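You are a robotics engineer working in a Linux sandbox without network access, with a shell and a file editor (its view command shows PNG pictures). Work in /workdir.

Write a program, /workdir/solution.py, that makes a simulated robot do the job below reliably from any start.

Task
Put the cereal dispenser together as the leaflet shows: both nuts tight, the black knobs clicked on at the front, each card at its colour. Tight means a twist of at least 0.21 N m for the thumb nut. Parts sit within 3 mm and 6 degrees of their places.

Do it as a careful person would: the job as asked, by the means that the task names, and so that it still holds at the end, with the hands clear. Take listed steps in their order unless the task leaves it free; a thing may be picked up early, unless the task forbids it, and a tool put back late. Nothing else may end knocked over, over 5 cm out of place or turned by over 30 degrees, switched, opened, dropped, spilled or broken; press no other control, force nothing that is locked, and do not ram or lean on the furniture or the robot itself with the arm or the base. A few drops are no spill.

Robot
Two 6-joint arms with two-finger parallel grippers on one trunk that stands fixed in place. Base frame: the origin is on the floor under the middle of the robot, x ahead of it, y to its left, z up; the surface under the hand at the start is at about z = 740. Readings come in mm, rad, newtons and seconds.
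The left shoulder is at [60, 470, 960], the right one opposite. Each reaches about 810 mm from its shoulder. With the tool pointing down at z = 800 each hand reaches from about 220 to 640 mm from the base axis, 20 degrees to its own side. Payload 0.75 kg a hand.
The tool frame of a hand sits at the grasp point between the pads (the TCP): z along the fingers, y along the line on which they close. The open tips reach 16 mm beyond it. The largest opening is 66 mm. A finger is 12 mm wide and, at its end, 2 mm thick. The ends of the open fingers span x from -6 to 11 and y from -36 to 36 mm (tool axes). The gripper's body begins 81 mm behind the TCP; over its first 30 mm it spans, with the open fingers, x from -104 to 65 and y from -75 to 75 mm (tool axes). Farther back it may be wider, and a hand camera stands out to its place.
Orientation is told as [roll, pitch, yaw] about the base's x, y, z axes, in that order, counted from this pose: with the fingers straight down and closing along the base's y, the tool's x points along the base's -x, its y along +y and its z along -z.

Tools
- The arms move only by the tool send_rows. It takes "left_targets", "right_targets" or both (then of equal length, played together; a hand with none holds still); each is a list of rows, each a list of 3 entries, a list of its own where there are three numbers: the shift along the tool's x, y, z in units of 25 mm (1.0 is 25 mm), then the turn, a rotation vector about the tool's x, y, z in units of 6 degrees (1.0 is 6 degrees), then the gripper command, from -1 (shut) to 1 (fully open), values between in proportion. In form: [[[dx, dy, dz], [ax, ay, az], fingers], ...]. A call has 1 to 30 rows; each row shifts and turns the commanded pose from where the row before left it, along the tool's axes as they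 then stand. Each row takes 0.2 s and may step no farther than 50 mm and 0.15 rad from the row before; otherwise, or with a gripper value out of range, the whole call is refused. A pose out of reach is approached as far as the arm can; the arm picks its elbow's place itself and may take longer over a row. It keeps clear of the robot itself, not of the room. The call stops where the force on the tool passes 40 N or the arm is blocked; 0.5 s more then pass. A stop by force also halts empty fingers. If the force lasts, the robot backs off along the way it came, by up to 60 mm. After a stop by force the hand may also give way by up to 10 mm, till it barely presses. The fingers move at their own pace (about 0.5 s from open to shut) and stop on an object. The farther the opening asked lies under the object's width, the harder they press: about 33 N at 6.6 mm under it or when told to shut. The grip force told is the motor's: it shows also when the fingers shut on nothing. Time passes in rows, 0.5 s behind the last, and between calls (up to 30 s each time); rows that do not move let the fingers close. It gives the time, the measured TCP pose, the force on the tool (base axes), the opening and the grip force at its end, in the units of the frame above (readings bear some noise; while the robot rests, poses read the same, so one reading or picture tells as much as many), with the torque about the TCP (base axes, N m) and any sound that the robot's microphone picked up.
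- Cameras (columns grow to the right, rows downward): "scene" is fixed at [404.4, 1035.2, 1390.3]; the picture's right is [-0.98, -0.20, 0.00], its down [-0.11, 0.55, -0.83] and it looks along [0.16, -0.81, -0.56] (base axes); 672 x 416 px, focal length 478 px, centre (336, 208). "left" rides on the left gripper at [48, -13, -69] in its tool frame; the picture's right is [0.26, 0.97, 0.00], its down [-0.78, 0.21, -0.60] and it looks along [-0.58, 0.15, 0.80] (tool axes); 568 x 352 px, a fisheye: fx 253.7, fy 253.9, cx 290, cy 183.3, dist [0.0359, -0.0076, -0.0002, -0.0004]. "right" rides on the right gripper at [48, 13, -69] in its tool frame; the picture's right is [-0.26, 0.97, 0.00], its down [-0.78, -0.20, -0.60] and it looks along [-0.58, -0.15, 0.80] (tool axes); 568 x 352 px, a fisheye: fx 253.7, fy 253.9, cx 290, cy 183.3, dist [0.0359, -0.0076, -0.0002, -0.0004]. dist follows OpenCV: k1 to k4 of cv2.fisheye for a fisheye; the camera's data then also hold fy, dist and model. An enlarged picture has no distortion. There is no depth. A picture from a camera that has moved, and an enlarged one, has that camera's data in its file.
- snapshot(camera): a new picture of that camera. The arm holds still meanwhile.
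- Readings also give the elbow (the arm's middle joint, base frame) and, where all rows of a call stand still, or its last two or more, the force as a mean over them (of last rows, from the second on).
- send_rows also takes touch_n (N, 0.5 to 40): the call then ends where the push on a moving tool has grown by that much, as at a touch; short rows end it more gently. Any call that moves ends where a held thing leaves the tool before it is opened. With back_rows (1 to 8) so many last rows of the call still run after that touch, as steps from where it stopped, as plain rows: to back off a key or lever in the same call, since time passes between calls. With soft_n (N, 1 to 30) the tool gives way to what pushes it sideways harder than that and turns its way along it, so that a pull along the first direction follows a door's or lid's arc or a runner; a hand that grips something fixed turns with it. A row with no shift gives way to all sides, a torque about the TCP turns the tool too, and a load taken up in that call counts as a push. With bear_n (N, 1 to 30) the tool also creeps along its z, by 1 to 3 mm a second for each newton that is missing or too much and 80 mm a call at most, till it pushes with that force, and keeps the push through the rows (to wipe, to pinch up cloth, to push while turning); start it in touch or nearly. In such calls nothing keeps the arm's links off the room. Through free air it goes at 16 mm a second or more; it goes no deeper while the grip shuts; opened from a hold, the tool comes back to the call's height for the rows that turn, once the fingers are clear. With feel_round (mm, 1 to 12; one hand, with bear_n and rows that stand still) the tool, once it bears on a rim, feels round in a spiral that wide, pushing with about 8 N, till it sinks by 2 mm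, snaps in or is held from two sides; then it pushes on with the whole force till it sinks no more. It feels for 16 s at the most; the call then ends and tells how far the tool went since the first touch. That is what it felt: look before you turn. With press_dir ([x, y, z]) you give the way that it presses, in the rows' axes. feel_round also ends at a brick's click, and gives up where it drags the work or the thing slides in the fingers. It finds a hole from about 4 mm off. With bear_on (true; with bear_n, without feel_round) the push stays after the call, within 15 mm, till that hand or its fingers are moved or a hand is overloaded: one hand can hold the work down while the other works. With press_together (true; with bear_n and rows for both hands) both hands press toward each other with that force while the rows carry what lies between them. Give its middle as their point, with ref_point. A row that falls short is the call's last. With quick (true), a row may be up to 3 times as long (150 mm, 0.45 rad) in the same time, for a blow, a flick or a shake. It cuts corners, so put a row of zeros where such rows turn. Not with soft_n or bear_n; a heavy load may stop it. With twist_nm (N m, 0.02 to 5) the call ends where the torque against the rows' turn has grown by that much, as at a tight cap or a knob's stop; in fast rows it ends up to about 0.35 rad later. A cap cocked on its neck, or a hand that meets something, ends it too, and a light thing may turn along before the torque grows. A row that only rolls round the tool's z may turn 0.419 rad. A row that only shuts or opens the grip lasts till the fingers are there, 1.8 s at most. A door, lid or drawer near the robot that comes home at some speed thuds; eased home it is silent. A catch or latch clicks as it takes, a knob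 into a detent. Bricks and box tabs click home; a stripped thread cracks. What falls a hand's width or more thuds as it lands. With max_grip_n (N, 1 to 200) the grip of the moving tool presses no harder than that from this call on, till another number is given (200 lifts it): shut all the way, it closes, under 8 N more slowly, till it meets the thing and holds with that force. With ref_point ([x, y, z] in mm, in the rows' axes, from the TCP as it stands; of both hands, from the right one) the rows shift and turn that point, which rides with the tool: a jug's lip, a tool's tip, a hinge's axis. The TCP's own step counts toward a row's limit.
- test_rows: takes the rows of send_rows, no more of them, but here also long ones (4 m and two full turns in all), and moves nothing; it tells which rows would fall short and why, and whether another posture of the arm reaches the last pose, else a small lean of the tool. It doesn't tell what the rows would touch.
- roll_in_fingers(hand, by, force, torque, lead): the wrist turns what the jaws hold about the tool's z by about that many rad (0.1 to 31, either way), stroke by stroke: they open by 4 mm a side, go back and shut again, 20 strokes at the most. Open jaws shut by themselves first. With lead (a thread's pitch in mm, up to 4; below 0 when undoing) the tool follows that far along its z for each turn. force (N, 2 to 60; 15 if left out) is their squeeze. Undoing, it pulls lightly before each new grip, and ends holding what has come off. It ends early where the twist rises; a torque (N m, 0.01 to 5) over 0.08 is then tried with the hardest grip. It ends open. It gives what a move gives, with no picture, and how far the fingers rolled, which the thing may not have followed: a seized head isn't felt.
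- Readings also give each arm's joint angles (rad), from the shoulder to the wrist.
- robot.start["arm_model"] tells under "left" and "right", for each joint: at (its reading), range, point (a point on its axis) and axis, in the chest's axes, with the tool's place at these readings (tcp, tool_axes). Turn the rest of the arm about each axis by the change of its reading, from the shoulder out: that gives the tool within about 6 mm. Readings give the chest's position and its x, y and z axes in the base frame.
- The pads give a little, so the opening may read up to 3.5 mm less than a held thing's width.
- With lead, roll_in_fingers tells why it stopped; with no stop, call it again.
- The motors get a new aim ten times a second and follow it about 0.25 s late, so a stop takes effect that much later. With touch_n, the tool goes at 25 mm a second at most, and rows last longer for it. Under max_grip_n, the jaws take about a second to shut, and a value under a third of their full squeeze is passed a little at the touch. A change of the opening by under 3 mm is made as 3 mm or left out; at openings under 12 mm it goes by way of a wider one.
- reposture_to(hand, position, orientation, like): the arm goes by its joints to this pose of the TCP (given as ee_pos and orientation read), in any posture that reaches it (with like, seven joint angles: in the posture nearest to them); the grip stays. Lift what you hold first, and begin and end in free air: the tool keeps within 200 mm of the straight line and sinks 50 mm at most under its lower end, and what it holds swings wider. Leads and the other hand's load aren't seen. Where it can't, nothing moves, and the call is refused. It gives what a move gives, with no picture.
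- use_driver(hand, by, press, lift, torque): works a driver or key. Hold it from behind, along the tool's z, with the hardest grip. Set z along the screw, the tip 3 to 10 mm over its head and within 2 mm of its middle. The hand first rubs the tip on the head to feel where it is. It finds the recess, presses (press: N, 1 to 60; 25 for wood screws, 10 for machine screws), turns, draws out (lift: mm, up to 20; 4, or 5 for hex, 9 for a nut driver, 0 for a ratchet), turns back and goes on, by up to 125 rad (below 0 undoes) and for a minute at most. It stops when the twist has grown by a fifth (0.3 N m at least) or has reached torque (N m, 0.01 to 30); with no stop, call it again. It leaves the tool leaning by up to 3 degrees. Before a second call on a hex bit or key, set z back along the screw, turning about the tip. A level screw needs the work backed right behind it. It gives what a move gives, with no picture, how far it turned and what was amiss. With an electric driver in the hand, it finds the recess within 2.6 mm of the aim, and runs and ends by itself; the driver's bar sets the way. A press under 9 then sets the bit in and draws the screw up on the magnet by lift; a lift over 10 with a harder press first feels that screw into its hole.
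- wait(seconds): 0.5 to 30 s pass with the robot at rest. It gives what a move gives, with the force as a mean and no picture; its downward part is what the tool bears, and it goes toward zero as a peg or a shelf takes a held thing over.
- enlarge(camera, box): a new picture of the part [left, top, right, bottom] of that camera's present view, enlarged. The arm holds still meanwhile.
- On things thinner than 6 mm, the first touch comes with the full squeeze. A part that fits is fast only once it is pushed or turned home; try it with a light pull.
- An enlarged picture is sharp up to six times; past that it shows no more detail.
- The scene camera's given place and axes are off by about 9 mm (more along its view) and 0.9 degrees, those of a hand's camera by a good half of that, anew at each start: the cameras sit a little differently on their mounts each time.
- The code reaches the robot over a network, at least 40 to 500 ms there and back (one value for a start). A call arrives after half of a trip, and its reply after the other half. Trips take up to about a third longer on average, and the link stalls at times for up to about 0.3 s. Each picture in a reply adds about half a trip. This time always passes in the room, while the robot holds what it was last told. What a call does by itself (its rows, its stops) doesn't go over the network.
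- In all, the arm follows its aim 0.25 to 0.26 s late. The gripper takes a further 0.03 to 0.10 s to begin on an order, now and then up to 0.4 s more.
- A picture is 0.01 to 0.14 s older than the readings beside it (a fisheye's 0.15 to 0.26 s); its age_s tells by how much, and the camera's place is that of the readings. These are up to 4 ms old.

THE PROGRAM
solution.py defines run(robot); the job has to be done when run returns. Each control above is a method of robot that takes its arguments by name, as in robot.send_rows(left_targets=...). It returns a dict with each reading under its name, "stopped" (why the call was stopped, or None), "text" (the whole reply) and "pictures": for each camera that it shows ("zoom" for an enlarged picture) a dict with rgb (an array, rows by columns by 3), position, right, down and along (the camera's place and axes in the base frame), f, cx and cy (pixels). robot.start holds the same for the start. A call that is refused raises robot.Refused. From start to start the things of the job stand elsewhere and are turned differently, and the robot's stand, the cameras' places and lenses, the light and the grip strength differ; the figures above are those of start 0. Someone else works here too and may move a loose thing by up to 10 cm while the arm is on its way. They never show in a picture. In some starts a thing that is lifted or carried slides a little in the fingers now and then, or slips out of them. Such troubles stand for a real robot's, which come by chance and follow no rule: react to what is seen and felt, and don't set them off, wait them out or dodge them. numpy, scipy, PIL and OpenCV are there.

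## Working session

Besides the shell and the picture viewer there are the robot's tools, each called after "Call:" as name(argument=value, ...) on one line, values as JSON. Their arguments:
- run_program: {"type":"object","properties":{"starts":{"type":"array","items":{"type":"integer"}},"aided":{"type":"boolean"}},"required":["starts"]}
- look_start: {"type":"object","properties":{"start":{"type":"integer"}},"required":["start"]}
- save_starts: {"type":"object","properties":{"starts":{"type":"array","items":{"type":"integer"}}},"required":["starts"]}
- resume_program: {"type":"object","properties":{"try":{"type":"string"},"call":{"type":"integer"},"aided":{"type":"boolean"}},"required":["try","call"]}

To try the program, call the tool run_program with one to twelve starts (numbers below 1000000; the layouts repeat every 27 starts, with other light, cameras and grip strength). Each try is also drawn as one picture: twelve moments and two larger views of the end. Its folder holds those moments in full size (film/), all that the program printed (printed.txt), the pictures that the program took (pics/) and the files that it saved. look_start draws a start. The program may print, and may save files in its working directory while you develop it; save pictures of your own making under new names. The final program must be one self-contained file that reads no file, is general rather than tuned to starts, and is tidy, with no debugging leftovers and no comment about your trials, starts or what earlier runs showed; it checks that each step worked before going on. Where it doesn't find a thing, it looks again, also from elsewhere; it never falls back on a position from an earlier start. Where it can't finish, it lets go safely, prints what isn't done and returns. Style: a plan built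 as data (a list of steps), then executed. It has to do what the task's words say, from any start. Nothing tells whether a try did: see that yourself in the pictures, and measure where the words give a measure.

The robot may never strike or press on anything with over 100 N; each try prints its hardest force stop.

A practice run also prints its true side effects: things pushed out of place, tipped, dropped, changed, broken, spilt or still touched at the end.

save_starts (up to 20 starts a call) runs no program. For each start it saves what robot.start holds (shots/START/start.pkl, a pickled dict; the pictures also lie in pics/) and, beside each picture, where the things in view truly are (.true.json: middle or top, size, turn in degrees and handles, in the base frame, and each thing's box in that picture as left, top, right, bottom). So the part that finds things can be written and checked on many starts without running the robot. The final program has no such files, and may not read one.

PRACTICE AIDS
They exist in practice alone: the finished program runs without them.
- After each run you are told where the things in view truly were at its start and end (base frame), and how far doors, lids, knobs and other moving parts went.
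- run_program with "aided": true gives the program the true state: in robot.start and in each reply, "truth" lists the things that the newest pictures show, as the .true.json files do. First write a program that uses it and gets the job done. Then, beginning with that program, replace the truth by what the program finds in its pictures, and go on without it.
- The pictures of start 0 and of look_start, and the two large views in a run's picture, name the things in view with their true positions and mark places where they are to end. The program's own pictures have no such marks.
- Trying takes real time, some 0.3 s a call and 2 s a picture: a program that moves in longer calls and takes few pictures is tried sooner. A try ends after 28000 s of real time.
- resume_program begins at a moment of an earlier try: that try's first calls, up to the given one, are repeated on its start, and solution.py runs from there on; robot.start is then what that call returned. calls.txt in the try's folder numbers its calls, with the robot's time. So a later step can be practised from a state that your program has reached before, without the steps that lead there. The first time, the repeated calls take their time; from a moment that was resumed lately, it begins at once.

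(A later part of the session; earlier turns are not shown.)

View /tmp/z0.png

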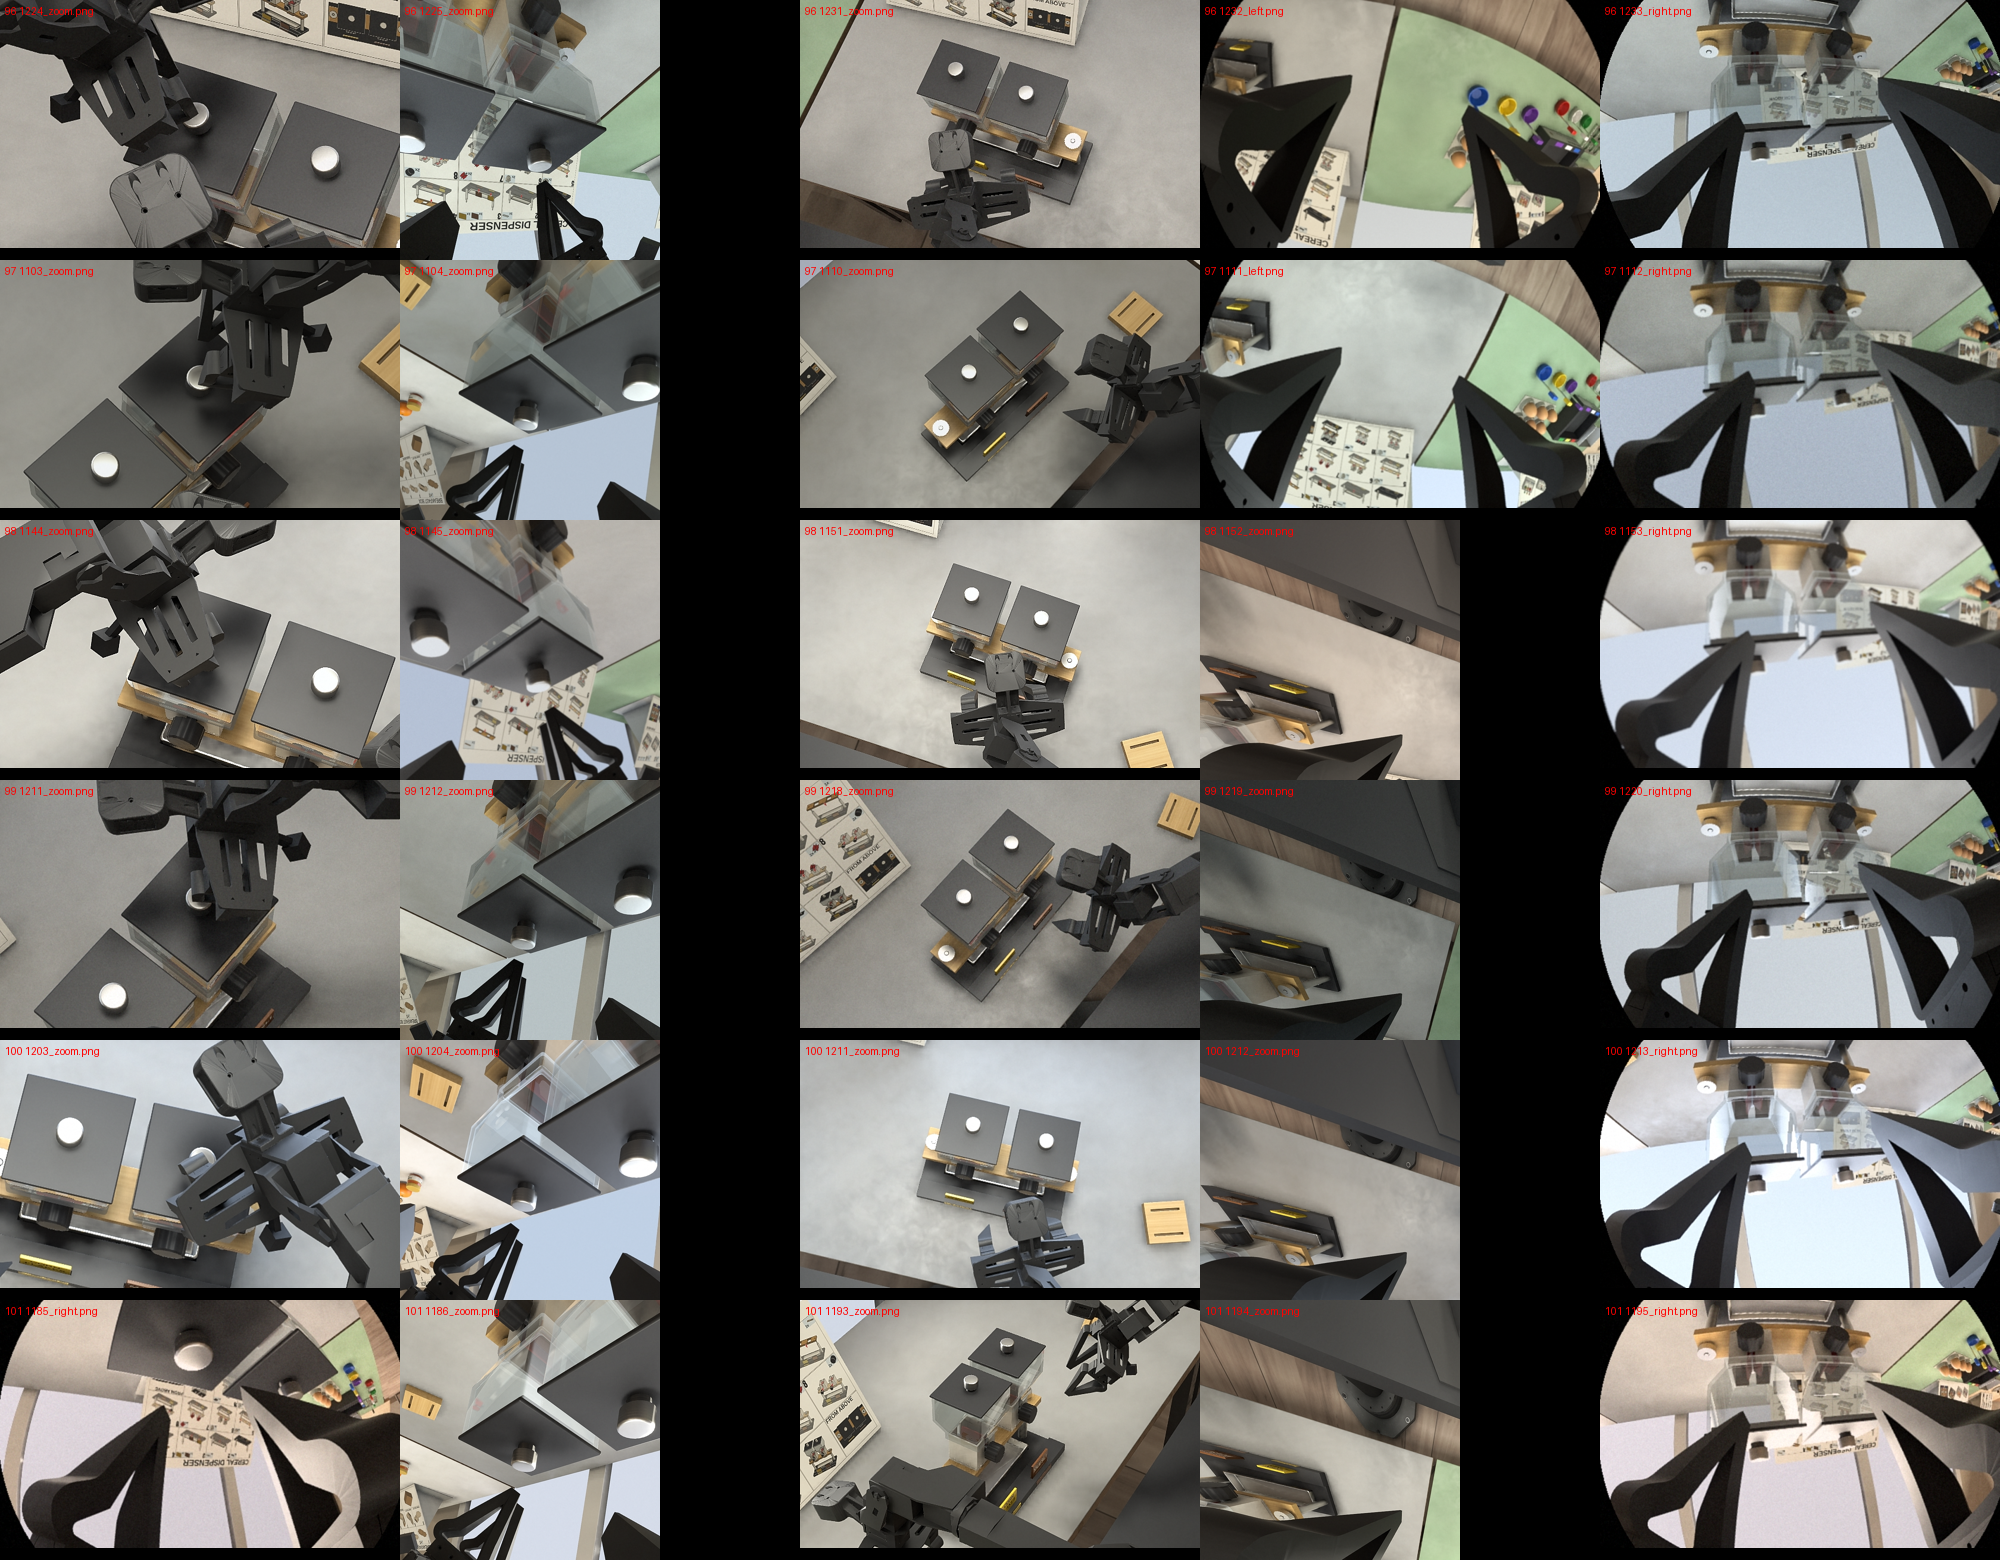

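View /tmp/z1.png

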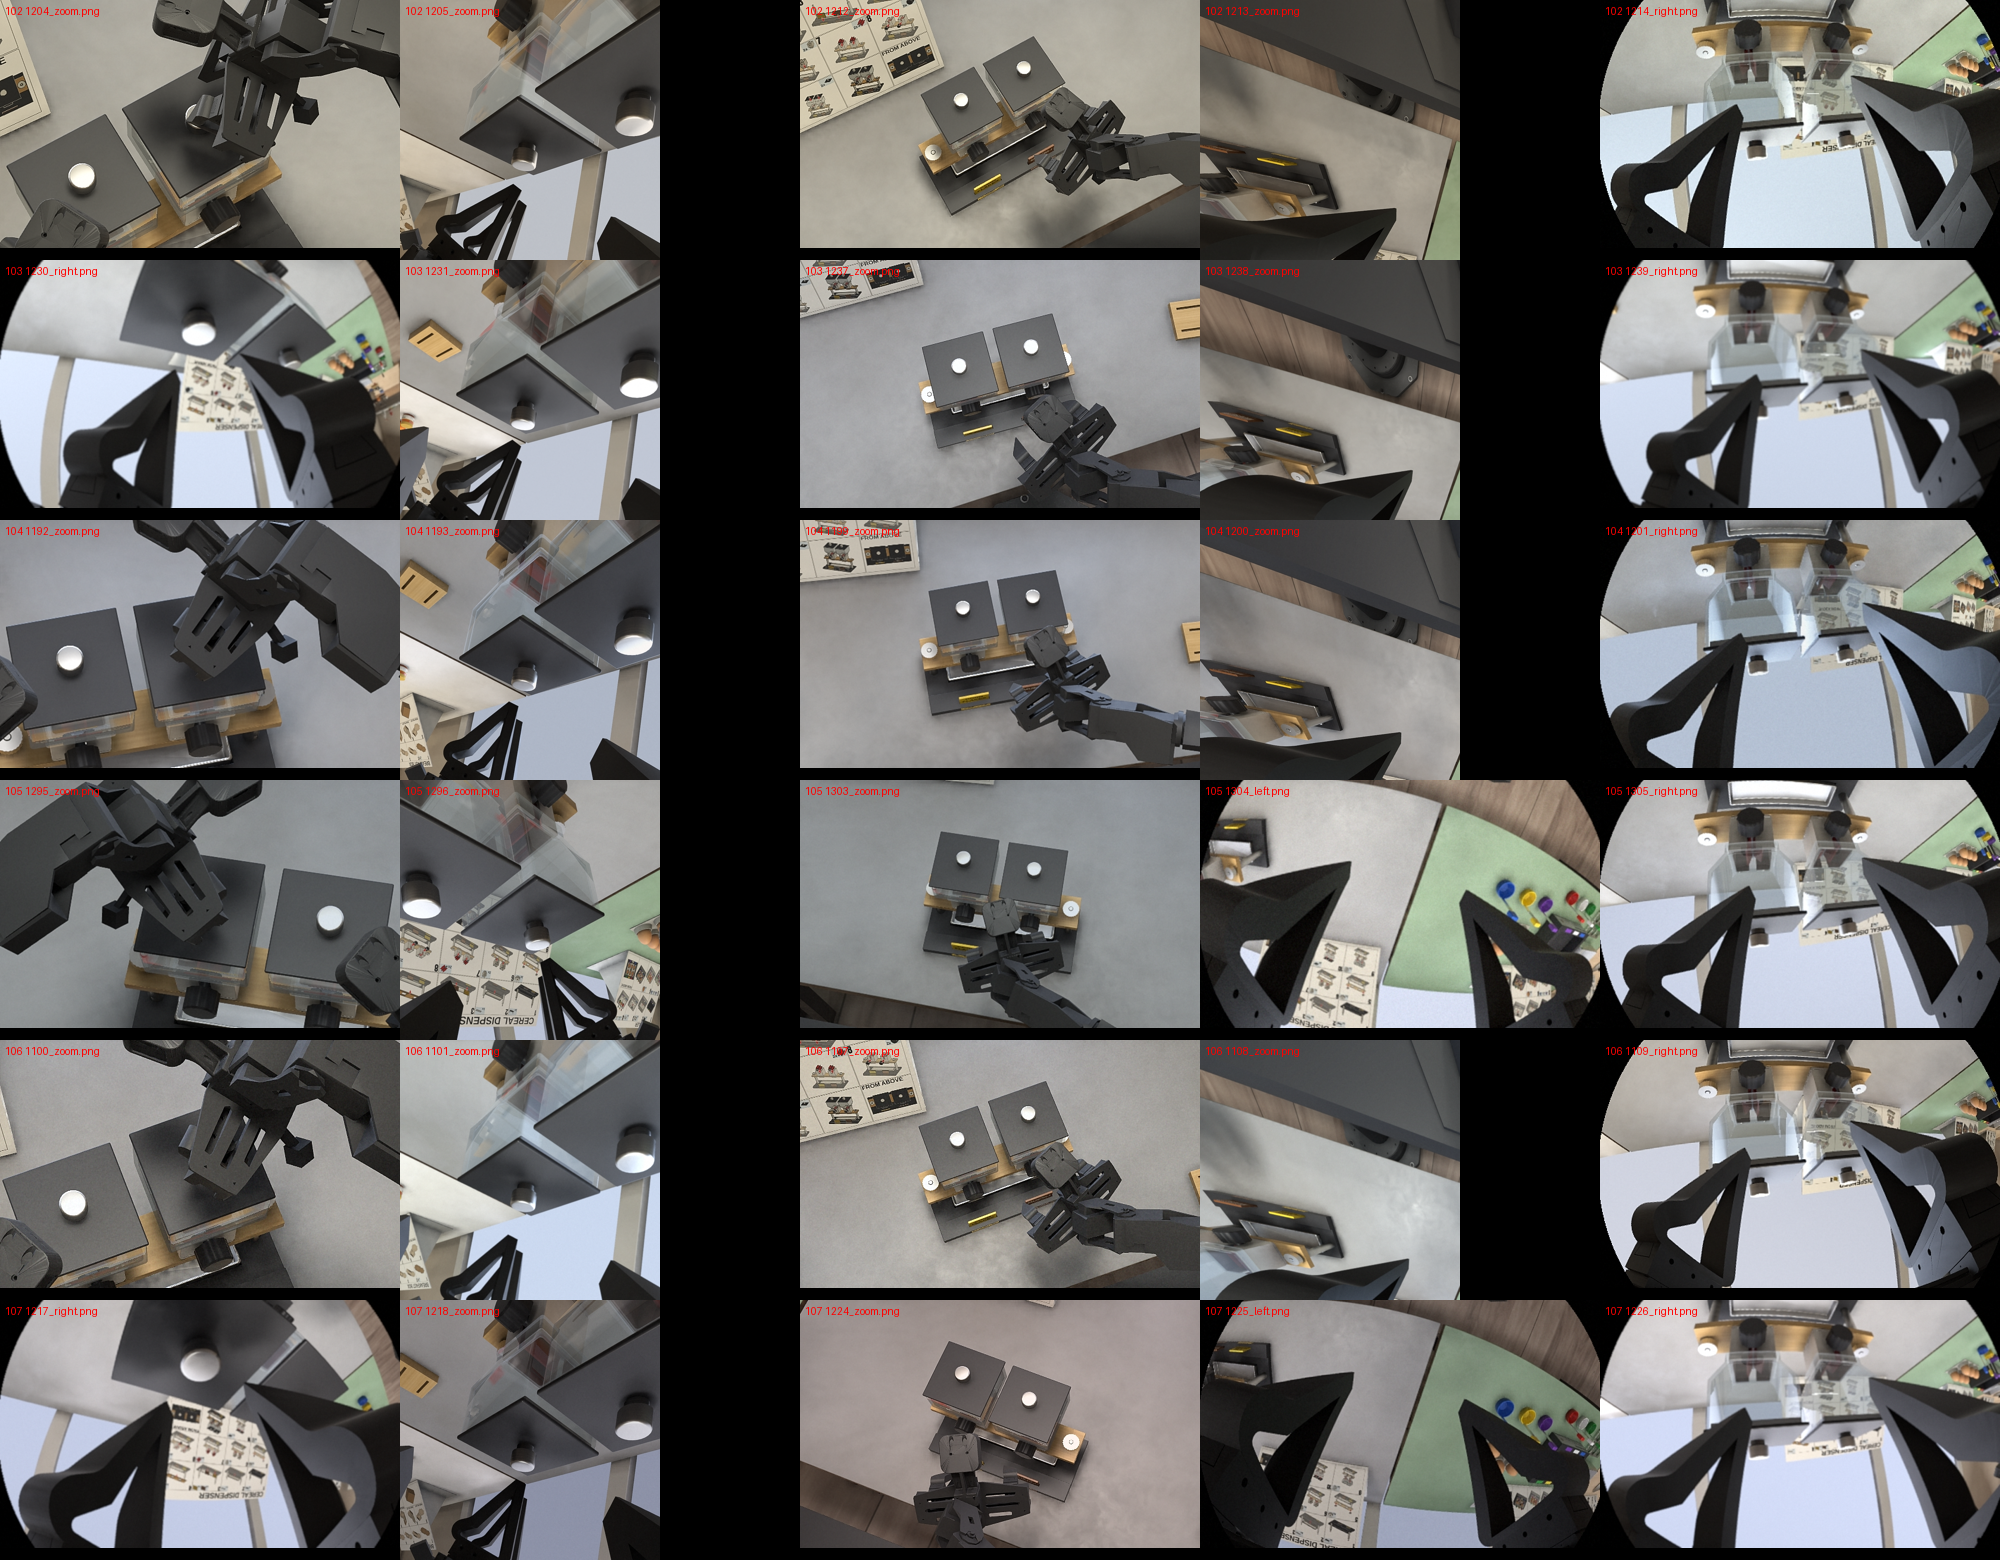

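```bash
cd /workdir && grep -n -i "yellow\|brown\|colour" solution.py | head -60; echo; sed -n 1,40p solution.py; echo ...; tail -130 solution.py
```

```text
581:    def colour(self, points, own, others):
582:        """The median colour at those of a body's points that can be seen, or None."""
2977:    """The colours at these points of each thing, on a scale that brightness shifts evenly."""
2985:        colours = [w.recall(view).colour(apply(thing.T, spot), thing.body, w.bodies([thing]))
2987:        if all(colour is not None for colour in colours):
2988:            return np.log(np.array(colours) + 22)
2989:    raise Trouble(f"the colours on the {things[0].kind.name} were not seen")
2993:    """Learn on which side of the stand each card belongs, from its colour and those of the labels."""
3070:    Step("telling the cards' colours", match_cards),

"""Put the cereal dispenser together with two arms.

The parts are found by fitting their edges to the pictures. The same fits calibrate the arms and the
cameras, in one Kalman filter. The stand is drawn to where both hands reach it, and then the steps of
the leaflet follow, as listed in PLAN at the end of this file.
"""

import contextlib
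import functools
import itertools
import math
from dataclasses import dataclass, replace

import cv2
import numpy as np
from scipy.spatial import ConvexHull
from scipy.spatial.transform import Rotation

cv2.setNumThreads(1)

# ------------------------------------------------------------------------------------------------
# Geometry. Lengths are in mm, angles in rad, poses are 4 x 4 matrices.
# ------------------------------------------------------------------------------------------------

TABLE = 740.0
DEG = math.pi / 180
UP = np.array([0.0, 0.0, 1.0])
norm = np.linalg.norm


def rx(a):
    c, s = math.cos(a), math.sin(a)
    return np.array([[1, 0, 0], [0, c, -s], [0, s, c]])


def ry(a):
    c, s = math.cos(a), math.sin(a)
    return np.array([[c, 0, s], [0, 1, 0], [-s, 0, c]])


...
            break
    for view in filter(None, views):
        colours = [w.recall(view).colour(apply(thing.T, spot), thing.body, w.bodies([thing]))
                   for thing, spot in zip(things, points)]
        if all(colour is not None for colour in colours):
            return np.log(np.array(colours) + 22)
    raise Trouble(f"the colours on the {things[0].kind.name} were not seen")


def match_cards(w):
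    """Learn on which side of the stand each card belongs, from its colour and those of the labels."""
    across = np.linspace(-25, 25, 13)
    face = np.array(list(itertools.product(across, (-2.1, 2.1), (26, 30, 34, 38))))
    label = np.array(list(itertools.product(across, (-65.3,), (7.5, 9, 11, 13, 14.5))))
    cards = shades(w, w.of(CARD), [face, face])
    labels = shades(w, w.of(STAND) * 2, [label + (side * STATION, 0, 0) for side in (LEFT, RIGHT)])
    differences = [pair[0] - pair[1] - 0.7 * (pair[0] - pair[1]).mean() for pair in (cards, labels)]
    w.cards = dict(zip((LEFT, RIGHT), w.of(CARD)[::1 if differences[0] @ differences[1] > 0 else -1]))


def fit_card(w, side):
    insert(w, *fetch(w, w.cards[side], seat_for(w, CARD, side)))


def clear_hands(w):
    for arm in sorted(w.arms, key=lambda arm: -arm.T[2, 3]):
        travel(w, arm, parked(arm))


def look_over(w):
    """With the hands away, see that the parts which show are still in their places."""
    clear_hands(w)
    stand = w.of(STAND)[0]
    parts = [thing for thing in w.riding(stand) if thing.kind in (BRIDGE, LID)]
    w.loosen(stand, ON_TABLE[0], 0.4 * ON_TABLE[1])
    for thing in parts:
        w.loosen(thing, 1.0, 1.0)
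    cameras = [None] + [arm for arm in w.arms if watch(w, arm, stand.middle + 120 * UP)]
    matches = observe(w, [stand, *parts], stand.middle + 90 * UP, 190, cameras)[0][1:]
    clear_hands(w)
    for thing, match in zip(parts, matches):
        if match < SEEN or not is_seated(thing, thing.seat):
            raise Trouble(f"the {thing.kind.name} was not seen in its place")


def recover(w, trouble):
    """Get the hands out of whatever went wrong, and find again what has slipped out of them."""
    failed, w.trying = [w.trying] if w.trying else [], None
    for arm in w.arms:
        arm.rest()
        thing = arm.held
        if thing and holding(arm, thing.grip):
            failed.append((thing, arm, thing.grip))
            continue
        arm.held = None
        if arm.opening < 1:
            arm.grip(min(WIDE, arm.width + 16))
        if thing:
            w.rest(thing, thing.T, 3, 3).missing = True
    for thing, *hold in () if isinstance(trouble, Moved) else failed:
        thing.failed += (tuple(hold),)
    for thing in w.things:
        if thing.missing:
            find_again(w, thing, fallen=True)
    for thing in w.things:
        set_upright(w, thing)


@dataclass
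class Step:
    name: str
    action: object
    details: tuple = ()


def both(name, action):
    return [Step(f"{word} {name}", action, (side,)) for word, side in (("left", LEFT), ("right", RIGHT))]


def two(name, action, *details):
    return [Step(f"{word} {name}", action, details) for word in ("first", "second")]


PLAN = [
    Step("finding the parts", survey),
    Step("stand within reach", bring_stand),
    Step("crumb pan in its recess", fit_part, (PAN,)),
    Step("telling the cards' colours", match_cards),
    *both("card in its slot", fit_card),
    Step("bridge on the posts", fit_part, (BRIDGE,)),
    *two("thumb nut on its stud", fit_part, NUT),
    *both("thumb nut tight", tighten_nut),
    *two("chute in the bridge", fit_part, CHUTE),
    *two("wheel in its chute", fit_part, WHEEL),
    *two("knob clicked on", fit_knob),
    *two("hopper on its chute", fit_part, HOPPER),
    *two("lid on its hopper", fit_part, LID),
    Step("last look, with the hands clear", look_over),
]


def perform(w, step):
    """Do a step, trying again after trouble. Tells whether it is done."""
    last = None
    for _ in range(12):
        try:
            if last:
                recover(w, last)
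            step.action(w, *step.details)
            return True
        except (Trouble, w.robot.Refused, np.linalg.LinAlgError) as trouble:
            print(f"{step.name}: {trouble}")
            last = trouble
    return False


def give_up(w):
    """Let go of things safely, and take the hands away."""
    for action in (empty_hands, clear_hands):
        perform(w, Step("letting go", action))


def run(robot):
    w = World(robot)
    for k, step in enumerate(PLAN):
        if not perform(w, step):
            give_up(w)
            print("Not done: " + "; ".join(step.name for step in PLAN[k:]))
            return
    print("The cereal dispenser is put together.")
```

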